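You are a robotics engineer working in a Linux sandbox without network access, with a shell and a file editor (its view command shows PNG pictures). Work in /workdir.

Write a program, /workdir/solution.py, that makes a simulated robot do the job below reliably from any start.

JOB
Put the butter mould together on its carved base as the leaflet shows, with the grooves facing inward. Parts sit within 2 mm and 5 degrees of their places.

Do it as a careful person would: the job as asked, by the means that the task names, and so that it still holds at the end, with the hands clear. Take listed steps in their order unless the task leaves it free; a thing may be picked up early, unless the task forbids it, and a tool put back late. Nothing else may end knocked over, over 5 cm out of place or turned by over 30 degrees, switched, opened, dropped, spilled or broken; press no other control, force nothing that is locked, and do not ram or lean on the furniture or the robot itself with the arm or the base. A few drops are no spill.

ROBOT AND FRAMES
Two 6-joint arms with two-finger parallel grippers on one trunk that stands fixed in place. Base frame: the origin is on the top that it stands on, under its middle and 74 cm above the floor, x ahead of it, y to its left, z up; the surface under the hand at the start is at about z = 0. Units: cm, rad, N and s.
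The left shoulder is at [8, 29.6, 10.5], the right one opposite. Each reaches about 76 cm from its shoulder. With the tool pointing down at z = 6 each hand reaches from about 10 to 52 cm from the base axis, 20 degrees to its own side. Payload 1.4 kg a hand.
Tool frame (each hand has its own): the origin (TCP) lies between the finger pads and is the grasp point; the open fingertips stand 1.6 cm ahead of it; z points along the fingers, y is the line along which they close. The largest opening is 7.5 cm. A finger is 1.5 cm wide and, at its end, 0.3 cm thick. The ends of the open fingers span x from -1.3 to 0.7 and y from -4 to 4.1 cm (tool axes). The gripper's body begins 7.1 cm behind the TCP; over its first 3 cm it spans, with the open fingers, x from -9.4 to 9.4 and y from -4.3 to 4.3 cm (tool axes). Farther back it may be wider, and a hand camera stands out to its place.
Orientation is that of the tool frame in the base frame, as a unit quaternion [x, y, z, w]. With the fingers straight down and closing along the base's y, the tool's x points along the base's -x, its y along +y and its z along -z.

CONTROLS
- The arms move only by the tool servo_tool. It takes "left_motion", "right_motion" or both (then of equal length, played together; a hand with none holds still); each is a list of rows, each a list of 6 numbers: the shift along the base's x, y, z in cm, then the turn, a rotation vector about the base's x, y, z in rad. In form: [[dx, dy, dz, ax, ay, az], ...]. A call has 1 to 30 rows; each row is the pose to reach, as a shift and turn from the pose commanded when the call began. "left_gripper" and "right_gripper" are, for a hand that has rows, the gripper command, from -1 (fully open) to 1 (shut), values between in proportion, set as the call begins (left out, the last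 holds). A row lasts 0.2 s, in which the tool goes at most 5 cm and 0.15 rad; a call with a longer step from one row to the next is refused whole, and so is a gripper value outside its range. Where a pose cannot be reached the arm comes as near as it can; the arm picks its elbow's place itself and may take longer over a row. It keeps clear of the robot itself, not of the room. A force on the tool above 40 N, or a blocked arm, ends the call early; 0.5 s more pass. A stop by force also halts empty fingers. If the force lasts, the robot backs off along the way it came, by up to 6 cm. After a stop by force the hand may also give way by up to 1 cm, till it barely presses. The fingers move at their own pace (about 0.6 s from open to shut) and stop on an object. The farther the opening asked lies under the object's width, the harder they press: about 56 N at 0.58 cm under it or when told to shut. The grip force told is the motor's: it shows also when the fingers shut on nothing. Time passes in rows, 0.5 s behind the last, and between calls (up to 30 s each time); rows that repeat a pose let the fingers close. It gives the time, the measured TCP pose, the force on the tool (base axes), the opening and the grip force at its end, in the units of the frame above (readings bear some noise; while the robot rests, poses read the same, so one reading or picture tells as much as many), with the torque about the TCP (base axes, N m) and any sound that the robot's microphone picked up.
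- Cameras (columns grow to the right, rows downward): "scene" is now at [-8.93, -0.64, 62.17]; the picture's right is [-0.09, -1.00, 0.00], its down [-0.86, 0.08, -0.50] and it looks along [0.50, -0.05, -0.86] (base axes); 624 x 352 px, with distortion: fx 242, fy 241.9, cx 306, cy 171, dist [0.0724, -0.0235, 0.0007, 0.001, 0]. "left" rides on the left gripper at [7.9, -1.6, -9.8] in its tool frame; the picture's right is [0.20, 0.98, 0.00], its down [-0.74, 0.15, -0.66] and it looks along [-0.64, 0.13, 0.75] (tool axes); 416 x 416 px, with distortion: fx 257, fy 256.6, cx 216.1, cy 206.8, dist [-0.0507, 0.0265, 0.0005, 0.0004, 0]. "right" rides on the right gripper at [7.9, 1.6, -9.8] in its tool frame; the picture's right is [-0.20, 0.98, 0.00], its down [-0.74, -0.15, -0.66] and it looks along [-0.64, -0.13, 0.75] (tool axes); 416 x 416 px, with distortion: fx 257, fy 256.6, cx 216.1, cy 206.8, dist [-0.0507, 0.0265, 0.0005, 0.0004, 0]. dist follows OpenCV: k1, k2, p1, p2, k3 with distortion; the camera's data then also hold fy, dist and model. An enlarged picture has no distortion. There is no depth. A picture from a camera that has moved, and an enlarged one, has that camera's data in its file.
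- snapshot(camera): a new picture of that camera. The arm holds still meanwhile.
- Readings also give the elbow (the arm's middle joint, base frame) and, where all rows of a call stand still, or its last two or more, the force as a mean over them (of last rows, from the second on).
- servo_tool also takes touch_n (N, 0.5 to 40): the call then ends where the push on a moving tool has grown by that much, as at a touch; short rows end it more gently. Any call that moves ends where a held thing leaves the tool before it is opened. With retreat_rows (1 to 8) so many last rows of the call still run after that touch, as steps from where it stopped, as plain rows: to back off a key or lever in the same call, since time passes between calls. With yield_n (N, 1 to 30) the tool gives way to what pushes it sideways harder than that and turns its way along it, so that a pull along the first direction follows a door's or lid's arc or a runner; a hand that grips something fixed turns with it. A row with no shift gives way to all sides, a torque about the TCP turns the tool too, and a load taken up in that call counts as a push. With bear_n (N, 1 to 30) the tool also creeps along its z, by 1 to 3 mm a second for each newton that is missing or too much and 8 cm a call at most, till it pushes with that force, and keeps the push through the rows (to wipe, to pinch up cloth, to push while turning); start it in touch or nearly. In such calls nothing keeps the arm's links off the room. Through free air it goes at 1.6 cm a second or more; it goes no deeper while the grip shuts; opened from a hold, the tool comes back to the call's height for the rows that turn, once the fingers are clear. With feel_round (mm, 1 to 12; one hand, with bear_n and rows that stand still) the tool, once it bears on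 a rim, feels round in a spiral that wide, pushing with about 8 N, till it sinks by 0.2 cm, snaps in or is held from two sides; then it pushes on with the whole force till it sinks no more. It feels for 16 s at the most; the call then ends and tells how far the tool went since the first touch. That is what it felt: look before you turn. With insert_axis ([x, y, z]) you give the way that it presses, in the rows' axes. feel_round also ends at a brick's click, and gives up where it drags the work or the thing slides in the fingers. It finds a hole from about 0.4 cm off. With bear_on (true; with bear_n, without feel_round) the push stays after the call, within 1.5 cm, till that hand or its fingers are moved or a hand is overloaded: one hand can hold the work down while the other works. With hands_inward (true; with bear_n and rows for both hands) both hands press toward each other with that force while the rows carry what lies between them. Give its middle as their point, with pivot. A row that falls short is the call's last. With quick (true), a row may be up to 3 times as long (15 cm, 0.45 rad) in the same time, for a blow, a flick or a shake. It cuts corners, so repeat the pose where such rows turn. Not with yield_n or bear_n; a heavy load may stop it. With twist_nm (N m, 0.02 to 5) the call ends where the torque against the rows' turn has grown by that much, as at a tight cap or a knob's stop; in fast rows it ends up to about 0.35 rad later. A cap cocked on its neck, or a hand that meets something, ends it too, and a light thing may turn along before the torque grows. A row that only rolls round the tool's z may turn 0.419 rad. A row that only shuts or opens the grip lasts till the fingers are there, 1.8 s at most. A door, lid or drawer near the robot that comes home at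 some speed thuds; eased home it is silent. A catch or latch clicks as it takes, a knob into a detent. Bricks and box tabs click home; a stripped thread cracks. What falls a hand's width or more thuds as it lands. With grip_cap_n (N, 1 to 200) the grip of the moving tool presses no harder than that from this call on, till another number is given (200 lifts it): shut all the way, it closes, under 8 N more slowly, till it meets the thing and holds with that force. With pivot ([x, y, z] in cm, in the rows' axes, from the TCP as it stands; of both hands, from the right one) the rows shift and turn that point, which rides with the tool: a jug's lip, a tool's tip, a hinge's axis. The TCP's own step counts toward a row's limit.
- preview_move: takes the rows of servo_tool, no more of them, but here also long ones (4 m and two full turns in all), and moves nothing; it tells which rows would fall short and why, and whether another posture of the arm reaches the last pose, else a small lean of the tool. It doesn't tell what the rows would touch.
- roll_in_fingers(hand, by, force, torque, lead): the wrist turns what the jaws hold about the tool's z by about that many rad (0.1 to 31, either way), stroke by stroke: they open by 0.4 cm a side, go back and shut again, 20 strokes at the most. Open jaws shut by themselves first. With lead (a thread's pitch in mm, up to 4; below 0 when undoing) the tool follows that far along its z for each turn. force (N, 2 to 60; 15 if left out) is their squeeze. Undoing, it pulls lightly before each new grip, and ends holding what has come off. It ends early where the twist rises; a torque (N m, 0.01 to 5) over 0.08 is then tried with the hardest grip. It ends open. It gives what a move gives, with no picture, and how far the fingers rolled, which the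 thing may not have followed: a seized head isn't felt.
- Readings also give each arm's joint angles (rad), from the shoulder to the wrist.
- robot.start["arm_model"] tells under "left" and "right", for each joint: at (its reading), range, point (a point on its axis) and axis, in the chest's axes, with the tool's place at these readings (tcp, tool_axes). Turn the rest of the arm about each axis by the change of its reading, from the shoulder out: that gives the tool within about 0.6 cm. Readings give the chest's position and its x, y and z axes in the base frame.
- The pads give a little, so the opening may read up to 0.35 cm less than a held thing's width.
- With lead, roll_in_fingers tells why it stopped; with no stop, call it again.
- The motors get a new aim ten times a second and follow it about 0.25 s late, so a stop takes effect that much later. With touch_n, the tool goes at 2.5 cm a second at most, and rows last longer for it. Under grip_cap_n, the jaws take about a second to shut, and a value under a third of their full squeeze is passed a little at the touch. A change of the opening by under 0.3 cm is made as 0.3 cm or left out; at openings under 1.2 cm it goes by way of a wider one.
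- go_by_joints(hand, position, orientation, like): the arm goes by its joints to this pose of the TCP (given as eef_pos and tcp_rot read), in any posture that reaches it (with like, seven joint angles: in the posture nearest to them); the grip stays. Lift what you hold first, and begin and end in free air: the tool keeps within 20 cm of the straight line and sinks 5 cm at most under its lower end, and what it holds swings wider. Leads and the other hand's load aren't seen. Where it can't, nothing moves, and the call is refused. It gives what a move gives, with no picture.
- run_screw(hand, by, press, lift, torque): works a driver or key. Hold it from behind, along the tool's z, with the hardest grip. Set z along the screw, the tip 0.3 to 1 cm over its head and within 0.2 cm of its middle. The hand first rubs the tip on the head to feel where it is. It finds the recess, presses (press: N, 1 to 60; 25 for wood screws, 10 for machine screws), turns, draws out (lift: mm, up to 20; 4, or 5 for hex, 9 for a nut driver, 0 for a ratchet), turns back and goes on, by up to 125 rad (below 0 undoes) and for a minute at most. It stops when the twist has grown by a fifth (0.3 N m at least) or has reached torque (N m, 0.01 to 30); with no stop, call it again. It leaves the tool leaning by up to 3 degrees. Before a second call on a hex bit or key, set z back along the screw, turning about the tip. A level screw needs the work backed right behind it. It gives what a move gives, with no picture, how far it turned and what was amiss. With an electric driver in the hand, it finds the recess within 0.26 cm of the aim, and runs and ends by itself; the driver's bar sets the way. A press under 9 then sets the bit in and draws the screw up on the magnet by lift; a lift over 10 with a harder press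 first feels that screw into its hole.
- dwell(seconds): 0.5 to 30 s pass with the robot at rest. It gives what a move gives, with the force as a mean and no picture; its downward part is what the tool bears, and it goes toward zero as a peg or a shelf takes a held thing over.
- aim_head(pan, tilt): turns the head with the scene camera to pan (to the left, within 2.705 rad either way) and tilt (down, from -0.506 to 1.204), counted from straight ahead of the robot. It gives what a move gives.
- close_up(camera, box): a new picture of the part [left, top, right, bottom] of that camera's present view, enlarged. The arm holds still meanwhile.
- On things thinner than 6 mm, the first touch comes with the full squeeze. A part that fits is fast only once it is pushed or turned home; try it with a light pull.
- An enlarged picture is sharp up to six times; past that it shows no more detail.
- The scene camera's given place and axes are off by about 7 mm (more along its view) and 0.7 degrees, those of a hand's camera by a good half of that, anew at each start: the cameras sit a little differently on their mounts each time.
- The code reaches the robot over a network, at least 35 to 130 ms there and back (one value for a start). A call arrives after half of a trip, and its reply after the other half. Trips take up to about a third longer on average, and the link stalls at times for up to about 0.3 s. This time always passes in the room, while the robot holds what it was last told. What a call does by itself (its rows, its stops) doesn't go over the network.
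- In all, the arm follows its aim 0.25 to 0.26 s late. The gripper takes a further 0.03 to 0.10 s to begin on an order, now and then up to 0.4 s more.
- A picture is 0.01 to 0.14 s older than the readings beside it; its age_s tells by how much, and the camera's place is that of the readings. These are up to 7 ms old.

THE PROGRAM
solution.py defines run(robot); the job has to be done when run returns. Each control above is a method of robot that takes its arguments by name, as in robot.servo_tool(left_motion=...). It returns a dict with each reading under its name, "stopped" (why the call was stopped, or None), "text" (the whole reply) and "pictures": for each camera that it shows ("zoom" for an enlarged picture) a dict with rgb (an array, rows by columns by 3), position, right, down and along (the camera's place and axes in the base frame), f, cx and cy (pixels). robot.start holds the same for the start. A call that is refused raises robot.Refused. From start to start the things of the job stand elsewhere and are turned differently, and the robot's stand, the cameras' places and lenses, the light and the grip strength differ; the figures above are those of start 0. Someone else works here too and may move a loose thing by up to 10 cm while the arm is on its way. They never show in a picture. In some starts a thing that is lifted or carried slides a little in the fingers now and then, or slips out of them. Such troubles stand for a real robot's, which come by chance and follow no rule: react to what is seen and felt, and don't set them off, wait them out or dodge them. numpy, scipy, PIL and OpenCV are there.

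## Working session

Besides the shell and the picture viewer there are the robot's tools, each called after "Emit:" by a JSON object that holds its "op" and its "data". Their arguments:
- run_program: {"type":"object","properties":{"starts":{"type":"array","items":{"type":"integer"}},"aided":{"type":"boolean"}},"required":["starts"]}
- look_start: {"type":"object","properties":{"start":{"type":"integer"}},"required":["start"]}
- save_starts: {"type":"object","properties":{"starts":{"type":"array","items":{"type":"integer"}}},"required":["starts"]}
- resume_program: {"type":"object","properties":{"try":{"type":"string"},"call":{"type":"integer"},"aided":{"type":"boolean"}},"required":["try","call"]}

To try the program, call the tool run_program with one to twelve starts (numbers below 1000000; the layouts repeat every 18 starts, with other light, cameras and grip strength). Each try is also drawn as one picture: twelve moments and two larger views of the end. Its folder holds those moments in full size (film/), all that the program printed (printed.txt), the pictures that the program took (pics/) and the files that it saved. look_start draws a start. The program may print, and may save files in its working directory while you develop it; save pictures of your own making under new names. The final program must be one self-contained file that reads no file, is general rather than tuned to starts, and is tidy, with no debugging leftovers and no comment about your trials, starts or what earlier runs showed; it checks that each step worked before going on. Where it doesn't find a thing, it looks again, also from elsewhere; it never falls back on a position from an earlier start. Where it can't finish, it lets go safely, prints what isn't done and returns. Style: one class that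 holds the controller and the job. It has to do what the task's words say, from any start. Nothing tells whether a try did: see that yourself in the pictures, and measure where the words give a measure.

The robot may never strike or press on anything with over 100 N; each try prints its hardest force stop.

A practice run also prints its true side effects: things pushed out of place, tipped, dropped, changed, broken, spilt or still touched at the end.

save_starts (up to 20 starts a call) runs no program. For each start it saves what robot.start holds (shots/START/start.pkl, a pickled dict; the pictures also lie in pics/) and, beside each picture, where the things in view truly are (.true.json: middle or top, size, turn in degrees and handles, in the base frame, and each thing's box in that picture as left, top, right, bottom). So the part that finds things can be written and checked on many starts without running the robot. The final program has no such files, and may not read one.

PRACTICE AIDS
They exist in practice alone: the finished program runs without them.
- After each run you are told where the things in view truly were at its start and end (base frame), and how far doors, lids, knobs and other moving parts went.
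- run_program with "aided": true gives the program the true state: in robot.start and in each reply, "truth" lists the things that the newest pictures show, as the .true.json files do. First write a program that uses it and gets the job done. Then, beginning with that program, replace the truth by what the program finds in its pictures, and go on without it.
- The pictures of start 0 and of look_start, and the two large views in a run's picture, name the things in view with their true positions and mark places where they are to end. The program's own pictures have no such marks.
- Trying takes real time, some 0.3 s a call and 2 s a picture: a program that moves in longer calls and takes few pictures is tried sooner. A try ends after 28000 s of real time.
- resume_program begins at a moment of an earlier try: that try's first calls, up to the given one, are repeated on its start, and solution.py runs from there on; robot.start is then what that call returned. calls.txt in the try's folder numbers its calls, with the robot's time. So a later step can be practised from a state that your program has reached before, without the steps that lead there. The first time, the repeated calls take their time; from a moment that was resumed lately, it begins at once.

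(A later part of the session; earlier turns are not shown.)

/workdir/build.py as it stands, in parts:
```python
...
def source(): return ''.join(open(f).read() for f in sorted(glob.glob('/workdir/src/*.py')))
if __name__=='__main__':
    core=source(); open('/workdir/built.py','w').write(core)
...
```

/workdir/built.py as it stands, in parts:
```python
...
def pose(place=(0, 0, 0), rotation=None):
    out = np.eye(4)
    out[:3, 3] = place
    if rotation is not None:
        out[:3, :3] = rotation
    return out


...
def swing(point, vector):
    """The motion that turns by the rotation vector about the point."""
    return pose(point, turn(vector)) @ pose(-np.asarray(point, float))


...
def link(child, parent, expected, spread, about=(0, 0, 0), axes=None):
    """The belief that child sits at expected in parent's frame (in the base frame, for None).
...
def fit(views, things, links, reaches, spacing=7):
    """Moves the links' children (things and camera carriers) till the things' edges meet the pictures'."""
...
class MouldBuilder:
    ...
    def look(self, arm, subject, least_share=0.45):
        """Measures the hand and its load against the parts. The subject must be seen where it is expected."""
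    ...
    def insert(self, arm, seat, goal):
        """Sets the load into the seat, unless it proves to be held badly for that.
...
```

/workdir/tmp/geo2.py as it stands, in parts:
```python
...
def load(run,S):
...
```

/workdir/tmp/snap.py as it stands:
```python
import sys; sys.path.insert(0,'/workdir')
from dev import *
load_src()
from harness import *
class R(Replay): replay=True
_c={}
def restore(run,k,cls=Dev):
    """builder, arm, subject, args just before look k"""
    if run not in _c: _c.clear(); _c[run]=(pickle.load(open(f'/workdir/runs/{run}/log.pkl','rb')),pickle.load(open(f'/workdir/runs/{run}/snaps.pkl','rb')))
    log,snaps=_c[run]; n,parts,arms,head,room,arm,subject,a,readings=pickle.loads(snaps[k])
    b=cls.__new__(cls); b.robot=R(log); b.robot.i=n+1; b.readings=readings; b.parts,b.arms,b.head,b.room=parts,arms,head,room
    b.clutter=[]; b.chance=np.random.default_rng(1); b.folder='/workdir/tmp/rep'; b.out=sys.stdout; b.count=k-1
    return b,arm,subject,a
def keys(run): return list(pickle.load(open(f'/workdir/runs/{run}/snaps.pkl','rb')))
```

```bash
cd /workdir && sed -n 1,95p runs/048_start354/dev.txt | cut -c1-200
```

```text
17 16s survey: base(42.3,18.9,1.1) board(27.4,11.8,2.7) side(42.4,41.0,3.1) side(58.6,34.0,3.1) board(34.0,6.8,2.7) plunger(62.9,25.0,4.2) tie(18.1,15.3,1.3) tie(33.4,-4.2,1.3)
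17 16s plan side at [42.42 40.98] n=1 left cost 0.3 slant 7 twist 0 pad [0. 0. 5.] -> seat [ 0.  -3.7  1.4]
17 16s plan side at [42.42 40.98] n=1 left cost 5.4 slant 0 twist 20 pad [0. 0. 5.] -> seat [0.  3.7 1.4]
17 16s plan side at [58.6  34.02] n=1 left cost 1.6 slant 30 twist 0 pad [0. 0. 5.] -> seat [ 0.  -3.7  1.4]
17 16s plan side at [58.6  34.02] n=1 left cost 10.7 slant 30 twist 0 pad [0. 0. 5.] -> rest [20.5 -1.  -0. ]
17 16s plan side at [58.6  34.02] n=1 left cost 1.6 slant 30 twist 0 pad [0. 0. 5.] -> seat [ 0.  -3.7  1.4]
22 36s   look1 l sw=0.51 hand[-14.9 2.9 4.1 | 2.50 -1.48 -2.64] st=2.4 side:99,0.80 side:86,0.98 plunger:19,0.95
22 36s   look2 l sw=0.51 hand[-16.3 -4.3 2.7 | 3.71 -1.70 -1.40] st=2.6 side:99,0.60 side:84,0.86 plunger:18,0.94
22 36s   look3 l sw=0.51 hand[-2.9 13.0 10.5 | -0.10 1.42 -2.14] st=1.9 side:91,0.57 side:86,0.61 plunger:14,0.00
22 36s plan side at [58.62 34.02] n=1 left cost 2.5 slant 38 twist 0 pad [0. 0. 5.] -> seat [ 0.  -3.7  1.4]
27 44s   look4 l sw=0.14 hand[-0.8 1.0 -3.2 | 0.09 0.20 0.07] st=1.0 side:105,0.97 plunger:39,0.90
27 44s   look5 l sw=0.14 hand[-3.8 -4.1 -1.7 | 0.46 -0.04 -0.19] st=2.5 side:99,0.67 plunger:40,0.09
27 44s   look6 l sw=0.14 hand[0.9 5.3 -2.8 | 0.02 0.41 0.11] st=2.2 side:114,0.65 plunger:37,0.17
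30 51s at grip [-0.1 -0.6 -1.1 | -0.08 0.22 0.06] F [-1.0, -0.4, 0.1] w 3.39
35 60s TEST drop side 8.4
38 64s TROUBLE the side slipped out of the fingers
46 69s survey: base(42.3,18.9,1.1) board(27.4,11.8,2.7) side(42.5,41.0,3.1) board(34.0,6.8,2.7) plunger(63.1,25.0,4.2) tie(18.1,15.2,1.3) tie(33.4,-4.2,1.3) side(56.7,29.4,0.7)T90
46 69s plan side at [42.47 41.02] n=1 left cost 0.4 slant 15 twist 0 pad [0. 0. 5.] -> seat [ 0.  -3.7  1.4]
46 69s plan side at [42.47 41.02] n=1 left cost 5.6 slant 8 twist 20 pad [0. 0. 5.] -> seat [0.  3.7 1.4]
46 69s plan side at [54.82 31.82] n=1 left cost 31.1 slant 90 twist 0 pad [ 4.   -0.15  3.1 ] -> rest [15.37  4.64  8.  ]
46 69s plan side at [54.82 31.82] n=1 left cost 25.9 slant 90 twist 0 pad [ 4.   -0.15  3.1 ] -> rest [31.48 34.14  8.  ]
46 69s plan side at [42.47 41.02] n=1 left cost 0.4 slant 15 twist 0 pad [0. 0. 5.] -> seat [ 0.  -3.7  1.4]
50 78s   look7 l sw=0.14 hand[-0.1 0.4 1.7 | -0.12 -0.22 -0.06] st=0.6 side:84,0.85
50 78s   look8 l sw=0.14 hand[-2.3 -6.4 -2.9 | -0.50 0.45 -0.28] st=1.8 base:26,0.00 side:81,0.55
50 78s   look9 l sw=0.14 hand[3.7 7.6 4.0 | 0.66 -0.66 0.31] st=2.3 side:96,0.60
50 78s plan side at [42.41 41.02] n=1 left cost 0.4 slant 15 twist 0 pad [0. 0. 5.] -> seat [ 0.  -3.7  1.4]
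53 82s   look10 l sw=0.00 hand[-0.2 0.4 -1.6 | 0.00 0.14 0.03] st=0.7 side:115,0.79
53 82s   look11 l sw=0.00 hand[-1.9 -3.3 -1.4 | -0.16 0.23 0.22] st=1.9 side:106,0.63
53 82s   look12 l sw=0.00 hand[1.3 4.0 -0.1 | 0.16 0.06 -0.14] st=2.0 side:100,0.74
56 89s at grip [0.6 -1.6 -0.9 | -0.11 0.12 -0.11] F [1.5, 0.5, 0.4] w 3.36
58 91s plan side at [42.13 40.84] n=1 left cost 0.3 slant 15 twist 0 pad [-0.  0.  5.] -> seat [ 0.  -3.7  1.4]
64 102s   look13 l sw=0.16 hand[2.8 -1.1 5.1 | 0.09 -1.03 0.30] st=1.5 base:378,0.96 board:48,0.93 side:285,0.86 board:71,0.98 plunger:54,0.89 tie:25,0.97 side:49,0.45 load[-3.4 -0.1 -0.1 | -0.04 -0.5
68 110s   look14 l sw=0.00 hand[-0.5 0.3 -1.9 | -0.03 0.20 -0.22] st=0.9 base:475,0.95 side:243,0.90 board:58,0.98 plunger:33,0.93 tie:16,0.96 side:93,0.37 load[0.2 0.0 -0.7 | -0.30 0.10 -0.02]
71 115s   look15 l sw=0.00 hand[-0.2 0.3 -0.3 | 0.05 0.09 -0.02] st=0.5 base:464,0.96 side:226,0.90 board:54,0.99 plunger:33,0.93 tie:17,0.96 side:95,0.35 load[-0.1 0.0 0.1 | 0.02 -0.09 0.05]
71 115s hover seen [1.3 1.4 -0.9 | 0.35 -0.16 -0.40] F [-1.1, 0.3, -1.1] w 1.34
72 120s entered [-0.3 -0.5 0.5 | -0.22 -0.23 -0.06] F [-3.4, 0.9, -1.2] w 1.34
75 121s   look16 l sw=0.00 hand[-0.4 -0.0 0.2 | -0.09 0.06 -0.05] st=0.8 base:498,0.96 side:205,0.91 board:48,0.97 plunger:30,0.90 tie:15,0.91 side:93,0.36 load[-0.0 0.2 -0.1 | -0.09 -0.08 -0.09]
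75 121s down seen [-1.0 0.1 1.3 | -0.27 -0.08 -0.15] F [-3.2, 0.6, -1.8] w 1.34
79 124s   look17 l sw=0.00 hand[0.5 -1.2 -0.3 | -0.02 -0.03 -0.12] st=0.9 base:463,0.96 side:200,0.93 board:67,0.97 plunger:35,0.87 tie:21,0.97 side:96,0.37
79 124s seat side 258 0.93 [-0.9 0.1 0.4 | 0.38 0.21 -0.10]
79 124s slide side [56.5 28.4  0.7]
87 141s   look18 l sw=0.15 hand[1.0 -1.2 -0.4 | -0.04 -0.00 -0.28] st=0.8 base:69,0.50 side:63,0.64 plunger:49,0.96 side:45,0.82
87 141s   look19 l sw=0.25 hand[1.0 -1.2 -0.4 | -0.04 -0.00 -0.28] st=0.8 base:69,0.50 side:63,0.64 plunger:49,0.96 side:45,0.82
87 141s   look20 l sw=0.25 hand[-4.4 -5.6 1.7 | -0.05 0.18 -0.51] st=2.1 base:74,0.19 side:68,0.12 plunger:40,0.93 side:42,0.66
87 141s   look21 l sw=0.25 hand[5.8 4.1 -4.7 | 0.04 0.02 0.53] st=2.6 base:86,0.21 side:105,0.12 plunger:44,0.62 side:37,0.69
90 146s   look22 l sw=0.00 hand[-0.2 -0.7 -0.5 | 0.16 0.08 -0.05] st=0.6 base:108,0.50 side:71,0.46 plunger:83,0.97 side:41,0.46
90 146s   look23 l sw=0.11 hand[-0.2 -0.7 -0.5 | 0.16 0.09 -0.04] st=0.6 base:108,0.50 side:69,0.48 plunger:83,0.97 side:41,0.45
90 146s   look24 l sw=0.21 hand[-0.2 -0.7 -0.5 | 0.16 0.09 -0.04] st=0.6 base:108,0.50 side:69,0.48 plunger:83,0.97 side:41,0.45
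90 146s   look25 l sw=0.21 hand[-0.2 -0.7 -0.5 | 0.16 0.09 -0.04] st=0.6 base:108,0.47 side:70,0.47 plunger:82,0.97 side:40,0.47
90 146s   look26 l sw=0.21 hand[6.3 3.6 3.1 | 0.01 -0.75 0.42] st=3.1 base:117,0.20 side:99,0.09 plunger:78,0.48 side:55,0.31
92 153s push to left [54.24 20.29  1.16] z [ 0.25 -0.01 -0.97]
93 155s pushed [2.4 0.4 2.5 | -0.09 -0.33 0.10] F [-0.1, -0.5, 0.5] w 0.0
93 155s push to left [54.41 21.28  0.86] z [ 0.25 -0.01 -0.97]
94 156s pushed [3.8 -3.3 0.3 | -0.36 -1.11 -0.09] F [2.1, -1.4, 2.0] w 0.0
94 156s push to left [55.59 27.97  0.76] z [ 0.25 -0.01 -0.97]
95 161s pushed [3.2 -11.7 6.0 | -1.99 -1.79 -1.01] F [-9.5, -1.8, 2.8] w 0.0
96 162s pushed [6.0 0.2 6.1 | -0.72 -1.57 -0.41] F [3.1, 1.3, 2.0] w 0.0
97 164s slide done, cpu 1.6
97 164s TROUBLE T slid side
106 173s survey: base(42.4,19.0,1.1) board(27.4,11.8,2.7) side(45.6,20.8,4.6)S board(34.1,6.8,2.7) plunger(63.1,25.2,4.2) tie(18.1,15.2,1.3) tie(33.5,-4.1,1.3) side(55.6,32.0,0.7)T90
106 173s plan side at [57.57 29.62] n=1 left cost 32.1 slant 90 twist 0 pad [-4.   -0.03  3.1 ] -> rest [ 22.09 -19.79   8.  ]
113 186s   look27 l sw=0.14 hand[-0.5 1.9 0.3 | -0.18 0.16 0.31] st=0.8 base:27,1.00 side:27,1.00 plunger:54,0.89 side:64,0.54
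113 186s   look28 l sw=0.14 hand[0.0 1.1 -0.4 | -0.23 -0.00 0.38] st=0.8 base:28,0.82 side:29,0.69 plunger:54,0.89 side:62,0.65
113 186s   look29 l sw=0.14 hand[-3.5 -1.9 0.0 | -0.28 0.08 0.58] st=2.0 base:11,1.00 side:76,0.08 plunger:54,0.89 side:62,0.66
113 186s plan side at [57.37 29.58] n=1 left cost 25.2 slant 90 twist 0 pad [-4.    0.04  3.1 ] -> rest [34.03 37.34  8.  ]
118 194s   look30 l sw=0.00 hand[-0.9 -1.4 -0.7 | -0.07 0.27 -0.15] st=0.9 base:55,1.00 plunger:43,0.91 side:79,0.57
118 194s   look31 l sw=0.00 hand[0.9 -0.6 -0.2 | -0.27 0.14 -0.03] st=1.1 base:53,0.22 plunger:48,0.45 side:76,0.77
118 194s   look32 l sw=0.00 hand[-1.0 -0.9 -1.2 | -0.08 0.14 -0.35] st=1.0 base:66,0.79 side:17,1.00 plunger:43,0.91 side:77,0.74
121 201s at grip [-0.2 1.2 1.9 | -0.03 0.18 0.04] F [-9.5, 0.3, -1.4] w 7.31
123 203s plan side at [57.44 29.52] n=1 left cost 28.1 slant 90 twist 0 pad [-4.    0.04  3.1 ] -> rest [ 22.93 -13.41   0.7 ]
128 215s   look33 l sw=0.18 hand[2.4 -1.8 6.7 | -0.87 -0.32 0.21] st=1.2 base:35,1.00 board:29,1.00 tie:15,0.84 side:84,0.73 load[3.3 1.1 -4.1 | -0.02 0.65 -0.04]
130 219s   look34 l sw=0.13 hand[-0.8 0.4 -1.4 | 0.13 0.12 0.07] st=0.8 board:16,1.00 side:99,0.52 load[-0.0 -0.0 0.7 | 0.11 1.36 0.08]
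130 219s   look35 l sw=-1.00 hand[-0.8 0.4 -1.4 | 0.12 0.12 0.07] st=0.8 board:16,1.00 side:100,0.80 load[0.0 -0.0 -0.0 | 0.01 0.01 -0.01]
133 223s put down [-1.8 -1.6 0.6 | 0.06 0.18 0.21] F [1.2, -1.7, 3.6] w 6.13
136 226s   look36 l sw=0.00 hand[0.5 -0.2 -0.1 | 0.22 0.10 -0.01] st=0.7 board:25,0.97 side:95,0.83
136 226s   look37 l sw=0.00 hand[0.5 -0.2 -0.0 | 0.22 0.10 -0.01] st=0.7 board:25,0.97 side:95,0.83
136 226s   look38 l sw=0.00 hand[0.5 -0.2 -0.1 | 0.23 0.10 -0.01] st=0.7 board:25,0.97 side:95,0.82
136 226s plan side at [ 23.17 -13.47] n=1 right cost 21.1 slant 90 twist 0 pad [ 4.   -0.22  3.1 ] -> rest [16.21 -2.59  8.  ]
143 243s   look39 r sw=0.47 hand[-14.6 8.7 4.5 | 3.61 -1.79 -1.45] st=2.1 tie:41,0.98 side:78,0.85
143 243s   look40 r sw=0.47 hand[-5.1 8.8 3.6 | 2.29 -1.32 -0.91] st=1.2 tie:40,0.96 side:87,0.80
143 243s   look41 r sw=0.47 hand[-25.9 8.6 5.3 | 5.35 -2.31 -2.17] st=3.3 tie:40,1.00 side:69,0.68
143 243s plan side at [ 23.35 -13.59] n=1 right cost 20.3 slant 90 twist 0 pad [ 4.   -0.22  3.1 ] -> rest [17.68 -7.01  8.  ]
146 247s   look42 r sw=0.15 hand[-3.7 0.2 -1.2 | -0.75 -1.18 -0.18] st=1.2 tie:69,0.93 side:98,0.94
146 247s   look43 r sw=0.15 hand[-3.7 0.2 -1.2 | -0.75 -1.18 -0.18] st=1.2 tie:69,0.93 side:98,0.94
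146 247s   look44 r sw=0.15 hand[-3.7 0.2 -1.2 | -0.74 -1.19 -0.17] st=1.2 tie:67,0.92 side:97,0.94
149 253s at grip [0.9 0.2 0.3 | 0.06 -0.10 -0.02] F [0.0, -0.5, -0.3] w 7.5
151 256s plan side at [ 23.4  -13.78] n=1 right cost 15.2 slant 90 twist 0 pad [ 4.   -0.22  3.1 ] -> rest [14.97  1.66  8.  ]
156 266s   look45 r sw=0.18 hand[2.1 1.5 -5.7 | -0.22 -0.46 -0.05] st=1.6 board:41,1.00 board:18,1.00 tie:24,0.64 side:105,0.88 load[0.0 -0.1 0.3 | -0.05 -0.06 -0.12]
158 269s   look46 r sw=0.12 hand[-0.5 -1.7 -0.5 | 0.02 -0.01 0.12] st=0.7 tie:46,0.55 side:92,0.77 load[-0.0 -0.0 0.0 | -0.00 0.06 -0.02]
158 269s   look47 r sw=0.22 hand[-0.5 -1.7 -0.5 | 0.02 -0.01 0.12] st=0.7 tie:46,0.55 side:92,0.77 load[-0.0 -0.0 0.0 | -0.00 0.06 -0.02]
162 274s put down [-0.1 -0.4 -5.3 | -0.70 -0.40 0.28] F [-0.2, -0.2, 3.1] w 6.16
165 277s   look48 r sw=0.00 hand[-0.3 0.7 0.2 | 0.07 -0.05 -0.05] st=0.5 tie:59,0.47 side:102,0.82
165 277s   look49 r sw=0.11 hand[-0.3 0.8 0.5 | 0.03 0.02 -0.05] st=0.5 tie:59,0.45 side:105,0.83
165 277s   look50 r sw=0.21 hand[-0.3 0.8 0.5 | 0.03 0.02 -0.05] st=0.5 tie:59,0.45 side:105,0.83
165 277s   look51 r sw=0.21 hand[-0.2 0.9 1.2 | -0.05 0.34 -0.01] st=0.8 tie:60,0.44 side:101,0.88
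```

```bash
cd /workdir && nproc && ls -d runs/04[3-8]_* | tr '\n' ' ' && cat > tmp/t_top.py <<'E'
import sys; sys.path.insert(0,'/workdir/tmp')
from snap import *
import multiprocessing as mp, io
FLIP=swing(np.array([0,0,3.1]),Y*np.pi)
def step_votes(views, side, known):
    fitted, out = side.pose, []
    for frame in (fitted, fitted @ FLIP):
        side.pose = frame
        result = fit(views, known, [link(side, None, frame, np.repeat([0.2, 0.02], 3), (0,0,3.1))], (4, 2.5, 2), 3)
        v=np.zeros(2)
        for marks in result.found:
            ends = marks.open & (np.abs(marks.local[:, 0]) > 6.79) & ((marks.local[:, 2] > 5.79) | (marks.local[:, 2] < 0.01))
            v+= (ends & marks.met).sum(), (ends & ~marks.met).sum()
        out.append(v)
    side.pose = fitted
    return np.array(out)
def job(run):
    out=[]
    for k in keys(run):
        b,arm,subject,a=restore(run,k); b.out=io.StringIO(); b.note=lambda *a:None
        side=arm.load if arm.load is not None and arm.load.kind=='side' else subject if subject.kind=='side' else None
        if side is None: continue
        try: views=b.look(arm,subject,*a)
        except Exception as e: continue
        v=step_votes(views[:1],side,b.parts)
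        out.append((run,k,'held' if side.in_hand is not None else 'base' if side.on_base else 'table',round(side.pose[2,2],1),round(side.pose[2,0],1),v))
    return out
if __name__=='__main__':
    with mp.Pool(min(len(sys.argv)-1,os.cpu_count())) as p: res=p.map(job,sys.argv[1:])
    pickle.dump(res,open('/workdir/tmp/top.pkl','wb'))
    for r in res:
        if len(res)<3:
            for x in r: print(*x[:5],x[5].ravel())
E
mkdir -p tmp/rep; time OMP_NUM_THREADS=1 python3 tmp/t_top.py 048_start354 047_start421
```

```text
2
runs/043_start410 runs/044_start338 runs/044_start340 runs/044_start341 runs/044_start344 runs/044_start345 runs/044_start346 runs/044_start348 runs/044_start353 runs/045_start412 runs/045_start413 runs/045_start414 runs/045_start415 runs/045_start416 runs/045_start417 runs/045_start418 runs/045_start419 runs/045_start420 runs/045_start421 runs/045_start422 runs/045_start423 runs/046_start421 runs/047_start421 runs/048_start347 runs/048_start349 runs/048_start354 runs/048_start355 runs/048_start360 runs/048_start361 048_start354 1 table 1.0 -0.0 [36.  2.  9. 14.]
048_start354 4 table 1.0 0.0 [68.  0. 16. 19.]
048_start354 7 table 1.0 -0.0 [26.  3. 30.  2.]
048_start354 10 table 1.0 0.0 [42. 23. 27. 12.]
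048_start354 13 held 1.0 -0.0 [56. 24. 19. 20.]
048_start354 14 held 1.0 0.0 [56. 24. 19. 24.]
048_start354 15 held 1.0 0.0 [58. 23. 21. 21.]
048_start354 16 held 1.0 0.0 [55. 21. 14. 22.]
048_start354 17 base 1.0 -0.0 [43. 20. 19. 15.]
048_start354 18 table 0.0 -0.0 [12.  4.  2. 11.]
048_start354 22 table 0.0 -0.0 [17. 13.  6. 25.]
048_start354 27 table -0.0 0.0 [ 7. 13. 16.  3.]
048_start354 30 table -0.0 -0.0 [ 3. 17. 21.  4.]
048_start354 33 held -0.1 0.0 [15. 13. 22. 16.]
048_start354 34 held -0.0 0.0 [ 5. 27. 31.  3.]
048_start354 36 table -0.0 0.0 [ 5. 22. 25.  5.]
048_start354 39 table 0.0 0.0 [ 3. 15. 15.  0.]
048_start354 42 table 0.0 -0.0 [ 3. 10. 12.  0.]
048_start354 45 held 0.0 -1.0 [11.  2. 13.  1.]
048_start354 46 held -0.0 -1.0 [ 5.  8.  3. 11.]
048_start354 48 table 0.0 -1.0 [ 5. 36.  7.  3.]
048_start354 53 table -0.0 -1.0 [27.  3. 16.  1.]
048_start354 56 table 0.0 -1.0 [22. 19. 32.  0.]
048_start354 59 held 1.0 -0.0 [26. 27.  2. 27.]
048_start354 61 held 1.0 -0.0 [33. 18.  6. 17.]
048_start354 62 held 1.0 -0.0 [26. 22.  9. 14.]
048_start354 63 held 1.0 0.0 [18. 18. 12.  8.]
048_start354 64 held 1.0 0.0 [14. 23. 14.  8.]
048_start354 65 held 1.0 -0.0 [27. 21. 11. 11.]
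048_start354 66 held 1.0 0.0 [13. 24. 15.  7.]
048_start354 68 held 1.0 0.0 [14. 23. 10. 11.]
048_start354 70 held 1.0 -0.0 [28. 20.  7. 17.]
048_start354 71 held 1.0 0.0 [16. 21. 10.  8.]
048_start354 72 held 1.0 0.0 [15. 22.  5. 17.]
048_start354 73 held 1.0 0.0 [27. 20.  7. 14.]
048_start354 74 held 1.0 0.0 [17. 23.  3.  7.]
048_start354 75 held 1.0 0.0 [15. 22.  4. 17.]
048_start354 76 held 1.0 -0.0 [29. 19.  6. 16.]
048_start354 77 held 1.0 0.0 [19. 18.  2.  8.]
048_start354 78 held 1.0 0.0 [18. 18.  3.  7.]
048_start354 79 held 1.0 -0.0 [30. 21.  3. 26.]
048_start354 81 held 1.0 -0.0 [35. 16.  5. 18.]
048_start354 82 held 1.0 -0.0 [32. 18.  9. 14.]
048_start354 83 held 1.0 0.0 [20. 17. 11.  8.]
048_start354 84 held 1.0 0.0 [18. 19. 14.  9.]
048_start354 85 held 1.0 -0.0 [33. 15.  5. 17.]
048_start354 86 held 1.0 0.0 [23. 17.  3.  6.]
048_start354 87 held 1.0 0.0 [21. 16.  2. 14.]
048_start354 88 held 1.0 -0.0 [30. 17.  5. 16.]
048_start354 89 held 1.0 0.0 [17. 19. 11. 10.]
048_start354 90 held 1.0 0.0 [18. 18. 12. 11.]
048_start354 91 held 1.0 0.0 [33. 15.  5. 18.]
048_start354 92 held 1.0 0.0 [16. 20.  2. 19.]
048_start354 93 held 1.0 0.0 [18. 18.  5.  6.]
048_start354 94 held 1.0 0.0 [30. 18.  5. 18.]
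048_start354 95 held 1.0 -0.0 [31. 21. 11. 15.]
048_start354 96 held 1.0 -0.0 [37. 18. 14. 15.]
048_start354 97 table 1.0 -0.0 [11. 43. 27. 10.]
048_start354 101 table 1.0 0.0 [23. 23. 33.  2.]
048_start354 104 table 1.0 0.0 [30. 48. 29. 16.]
048_start354 109 held 1.0 -0.0 [10. 73. 23.  2.]
048_start354 111 held 1.0 -0.0 [ 5. 79. 33.  6.]
048_start354 113 held 1.0 0.0 [ 2. 82. 35.  3.]
048_start354 115 held 1.0 -0.0 [ 5. 79. 36.  2.]
048_start354 117 base 1.0 0.0 [19. 52. 35.  0.]
047_start421 1 table 1.0 -0.0 [22. 21. 14. 10.]
047_start421 4 table 1.0 0.0 [16. 16. 18. 11.]
047_start421 7 held 1.0 0.0 [4. 2. 0. 2.]
047_start421 9 held 1.0 -0.0 [0. 0. 0. 2.]
047_start421 11 held 1.0 0.0 [6. 0. 0. 2.]
047_start421 13 held 1.0 0.0 [8. 0. 0. 0.]
047_start421 14 base 1.0 -0.0 [10.  3.  2. 11.]
047_start421 15 table -0.0 -0.0 [15.  0.  3. 12.]
047_start421 18 table -0.0 -0.0 [ 5.  0.  3. 11.]
047_start421 21 table -0.0 0.0 [20.  4.  7. 17.]
047_start421 24 table 0.0 0.0 [20.  7.  4. 21.]
047_start421 27 table 0.0 0.0 [17.  4.  2. 16.]
047_start421 30 table -0.0 -0.0 [14.  0.  1. 12.]
047_start421 33 held -0.0 -0.0 [13.  0.  2. 12.]
047_start421 35 held 0.0 -0.0 [17.  0.  1. 15.]
047_start421 36 table -0.0 0.0 [14.  0.  1. 12.]
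047_start421 39 table -0.0 0.0 [22.  2.  3. 20.]
047_start421 42 table -0.0 -0.0 [22.  4.  3. 27.]
047_start421 45 held -0.1 -1.0 [25.  6.  3. 30.]
047_start421 46 held -0.0 -1.0 [24.  3.  4. 32.]
047_start421 47 table -0.0 -1.0 [26.  1.  6. 26.]
047_start421 50 table -0.0 -1.0 [28.  2.  8. 10.]
047_start421 53 table -0.0 -1.0 [66.  0. 15. 16.]
047_start421 56 held 1.0 -0.0 [59. 37. 12. 27.]
047_start421 57 held 1.0 -0.0 [72. 28. 15. 28.]
047_start421 58 held 1.0 -0.0 [69. 26. 14. 28.]
047_start421 59 held 1.0 0.0 [74. 27.  2. 39.]
047_start421 60 base 1.0 0.0 [66. 12. 10. 35.]
real	0m22.310s
user	0m30.932s
sys	0m0.556s
```

```bash
cd /workdir && time OMP_NUM_THREADS=1 python3 tmp/t_top.py $(cd runs; ls -d 044_* 045_* 048_* 047_*) && cat > tmp/t_top2.py <<'E'
import pickle,numpy as np
res=[x for r in pickle.load(open('/workdir/tmp/top.pkl','rb')) for x in r]
sh=lambda v:(v[:,0]+2)/(v.sum(1)+4)
d=np.array([sh(x[5])[1]-sh(x[5])[0] for x in res])
print(len(d),np.histogram(d,np.arange(-1,1.01,.1))[0])
for x,e in zip(res,d):
    if e>0.12: print(*x[:5],x[5].ravel(),round(e,2))
E
python3 tmp/t_top2.py
```

```text
multiprocessing.pool.RemoteTraceback: 
"""
Traceback (most recent call last):
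  File "/workdir/tmp/t_top.py", line 19, in job
    for k in keys(run):
             ~~~~^^^^^
  File "/workdir/tmp/snap.py", line 14, in keys
    def keys(run): return list(pickle.load(open(f'/workdir/runs/{run}/snaps.pkl','rb')))
                                           ~~~~^^^^^^^^^^^^^^^^^^^^^^^^^^^^^^^^^^^^^^^
FileNotFoundError: [Errno 2] No such file or directory: '/workdir/runs/045_start412/snaps.pkl'
"""

The above exception was the direct cause of the following exception:

Traceback (most recent call last):
  File "/workdir/tmp/t_top.py", line 29, in <module>
    with mp.Pool(min(len(sys.argv)-1,os.cpu_count())) as p: res=p.map(job,sys.argv[1:])
                                                                ~~~~~^^^^^^^^^^^^^^^^^^
FileNotFoundError: [Errno 2] No such file or directory: '/workdir/runs/045_start412/snaps.pkl'

real	0m57.902s
user	1m23.018s
sys	0m1.099s
python3.13: can't open file '/workdir/tmp/t_top2.py': [Errno 2] No such file or directory
```

View /workdir/runs/048_start354/look061.jpg

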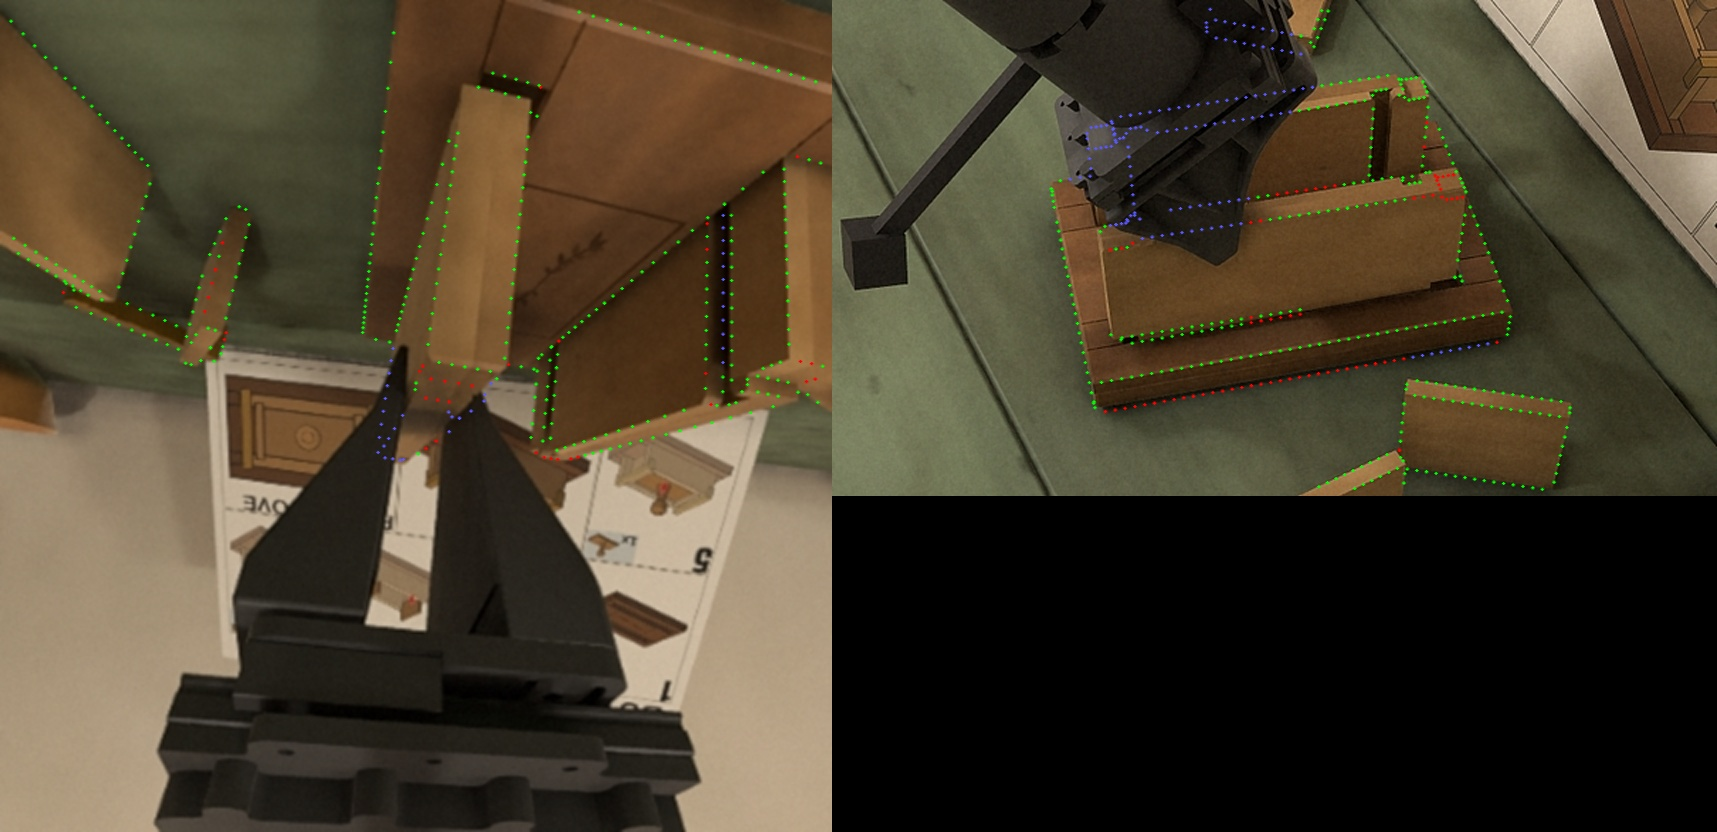

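```bash
cd /workdir && sed -i 's/v=step_votes(views\[:1\],side,b.parts)/v=step_votes(views,side,b.parts)/' tmp/t_top.py && L=$(cd runs; for d in 03[3-9]_* 04*_*; do [ -f $d/snaps.pkl ] && echo $d; done); echo $L | wc -w; cat > tmp/t_top2.py <<'E'
import pickle,numpy as np
res=[x for r in pickle.load(open('/workdir/tmp/top.pkl','rb')) for x in r]
sh=lambda v:(v[:,0]+2)/(v.sum(1)+4)
d=np.array([sh(x[5])[1]-sh(x[5])[0] for x in res])
print(len(d),np.histogram(d,np.arange(-1,1.01,.1))[0])
for x,e in zip(res,d):
    if e>0.12: print(*x[:5],x[5].ravel(),round(e,2))
E
time OMP_NUM_THREADS=1 python3 tmp/t_top.py $L; python3 tmp/t_top2.py
```

```text
40
715 [  0   6  36  82 105 130  76  58  52  58  63  22  11   2   4   3   6   1
   0   0]
034_start276 19 table 1.0 0.0 [22.  6. 24.  0.] 0.18
034_start294 8 table 1.0 0.0 [49.  9. 46.  0.] 0.14
037_start307 15 table 1.0 -0.0 [37. 13. 36.  3.] 0.16
037_start312 15 table 1.0 0.0 [48. 18. 45.  6.] 0.14
037_start330 16 table 1.0 -0.0 [38. 13. 33.  2.] 0.17
039_start402 1 table 1.0 -0.0 [12. 30. 22. 17.] 0.25
039_start402 16 table 1.0 0.0 [46. 14. 43.  3.] 0.15
042_start410 1 table 0.0 -1.0 [14.  7. 15.  1.] 0.21
044_start344 21 table 1.0 0.0 [34. 21. 29.  2.] 0.28
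044_start353 4 table 1.0 0.0 [37. 17. 25.  5.] 0.12
046_start421 7 held 1.0 0.0 [ 11. 130.  46.  65.] 0.33
048_start354 27 table -0.0 0.0 [ 7. 13. 16.  3.] 0.41
048_start354 30 table -0.0 -0.0 [ 3. 17. 21.  4.] 0.58
048_start354 34 held -0.0 0.0 [ 5. 27. 31.  3.] 0.67
048_start354 36 table -0.0 0.0 [ 5. 22. 25.  5.] 0.57
048_start354 39 table 0.0 0.0 [ 3. 15. 15.  0.] 0.67
048_start354 42 table 0.0 -0.0 [ 3. 10. 12.  0.] 0.58
048_start354 48 table 0.0 -1.0 [ 5. 36.  7.  3.] 0.49
048_start354 56 table 0.0 -1.0 [22. 19. 32.  0.] 0.41
048_start354 59 held 1.0 -0.0 [46. 56. 50. 30.] 0.17
048_start354 64 held 1.0 0.0 [29. 41. 41. 20.] 0.24
048_start354 70 held 1.0 -0.0 [52. 39. 59. 13.] 0.23
048_start354 71 held 1.0 0.0 [27. 41. 24. 17.] 0.17
048_start354 72 held 1.0 0.0 [33. 42. 32. 18.] 0.19
048_start354 76 held 1.0 -0.0 [60. 32. 64.  7.] 0.23
048_start354 78 held 1.0 0.0 [31. 37. 35. 22.] 0.15
048_start354 81 held 1.0 -0.0 [54. 38. 64.  9.] 0.27
048_start354 84 held 1.0 0.0 [31. 38. 29. 20.] 0.13
048_start354 85 held 1.0 -0.0 [55. 34. 66.  9.] 0.25
048_start354 86 held 1.0 0.0 [33. 38. 36. 15.] 0.22
048_start354 90 held 1.0 0.0 [30. 39. 35. 27.] 0.12
048_start354 93 held 1.0 0.0 [37. 37. 39. 16.] 0.19
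048_start354 94 held 1.0 0.0 [56. 35. 67.  8.] 0.26
048_start354 97 table 1.0 -0.0 [11. 43. 27. 10.] 0.48
048_start354 101 table 1.0 0.0 [23. 23. 33.  2.] 0.4
048_start354 104 table 1.0 0.0 [30. 48. 29. 16.] 0.24
048_start354 109 held 1.0 -0.0 [ 18. 117.  60.  11.] 0.68
048_start354 111 held 1.0 -0.0 [ 16. 114.  63.  17.] 0.64
048_start354 113 held 1.0 0.0 [ 12. 109.  71.  12.] 0.73
048_start354 115 held 1.0 -0.0 [ 11. 112.  55.  13.] 0.69
048_start354 117 base 1.0 0.0 [23. 84. 61.  6.] 0.66
real	1m53.327s
user	3m12.954s
sys	0m1.499s
```

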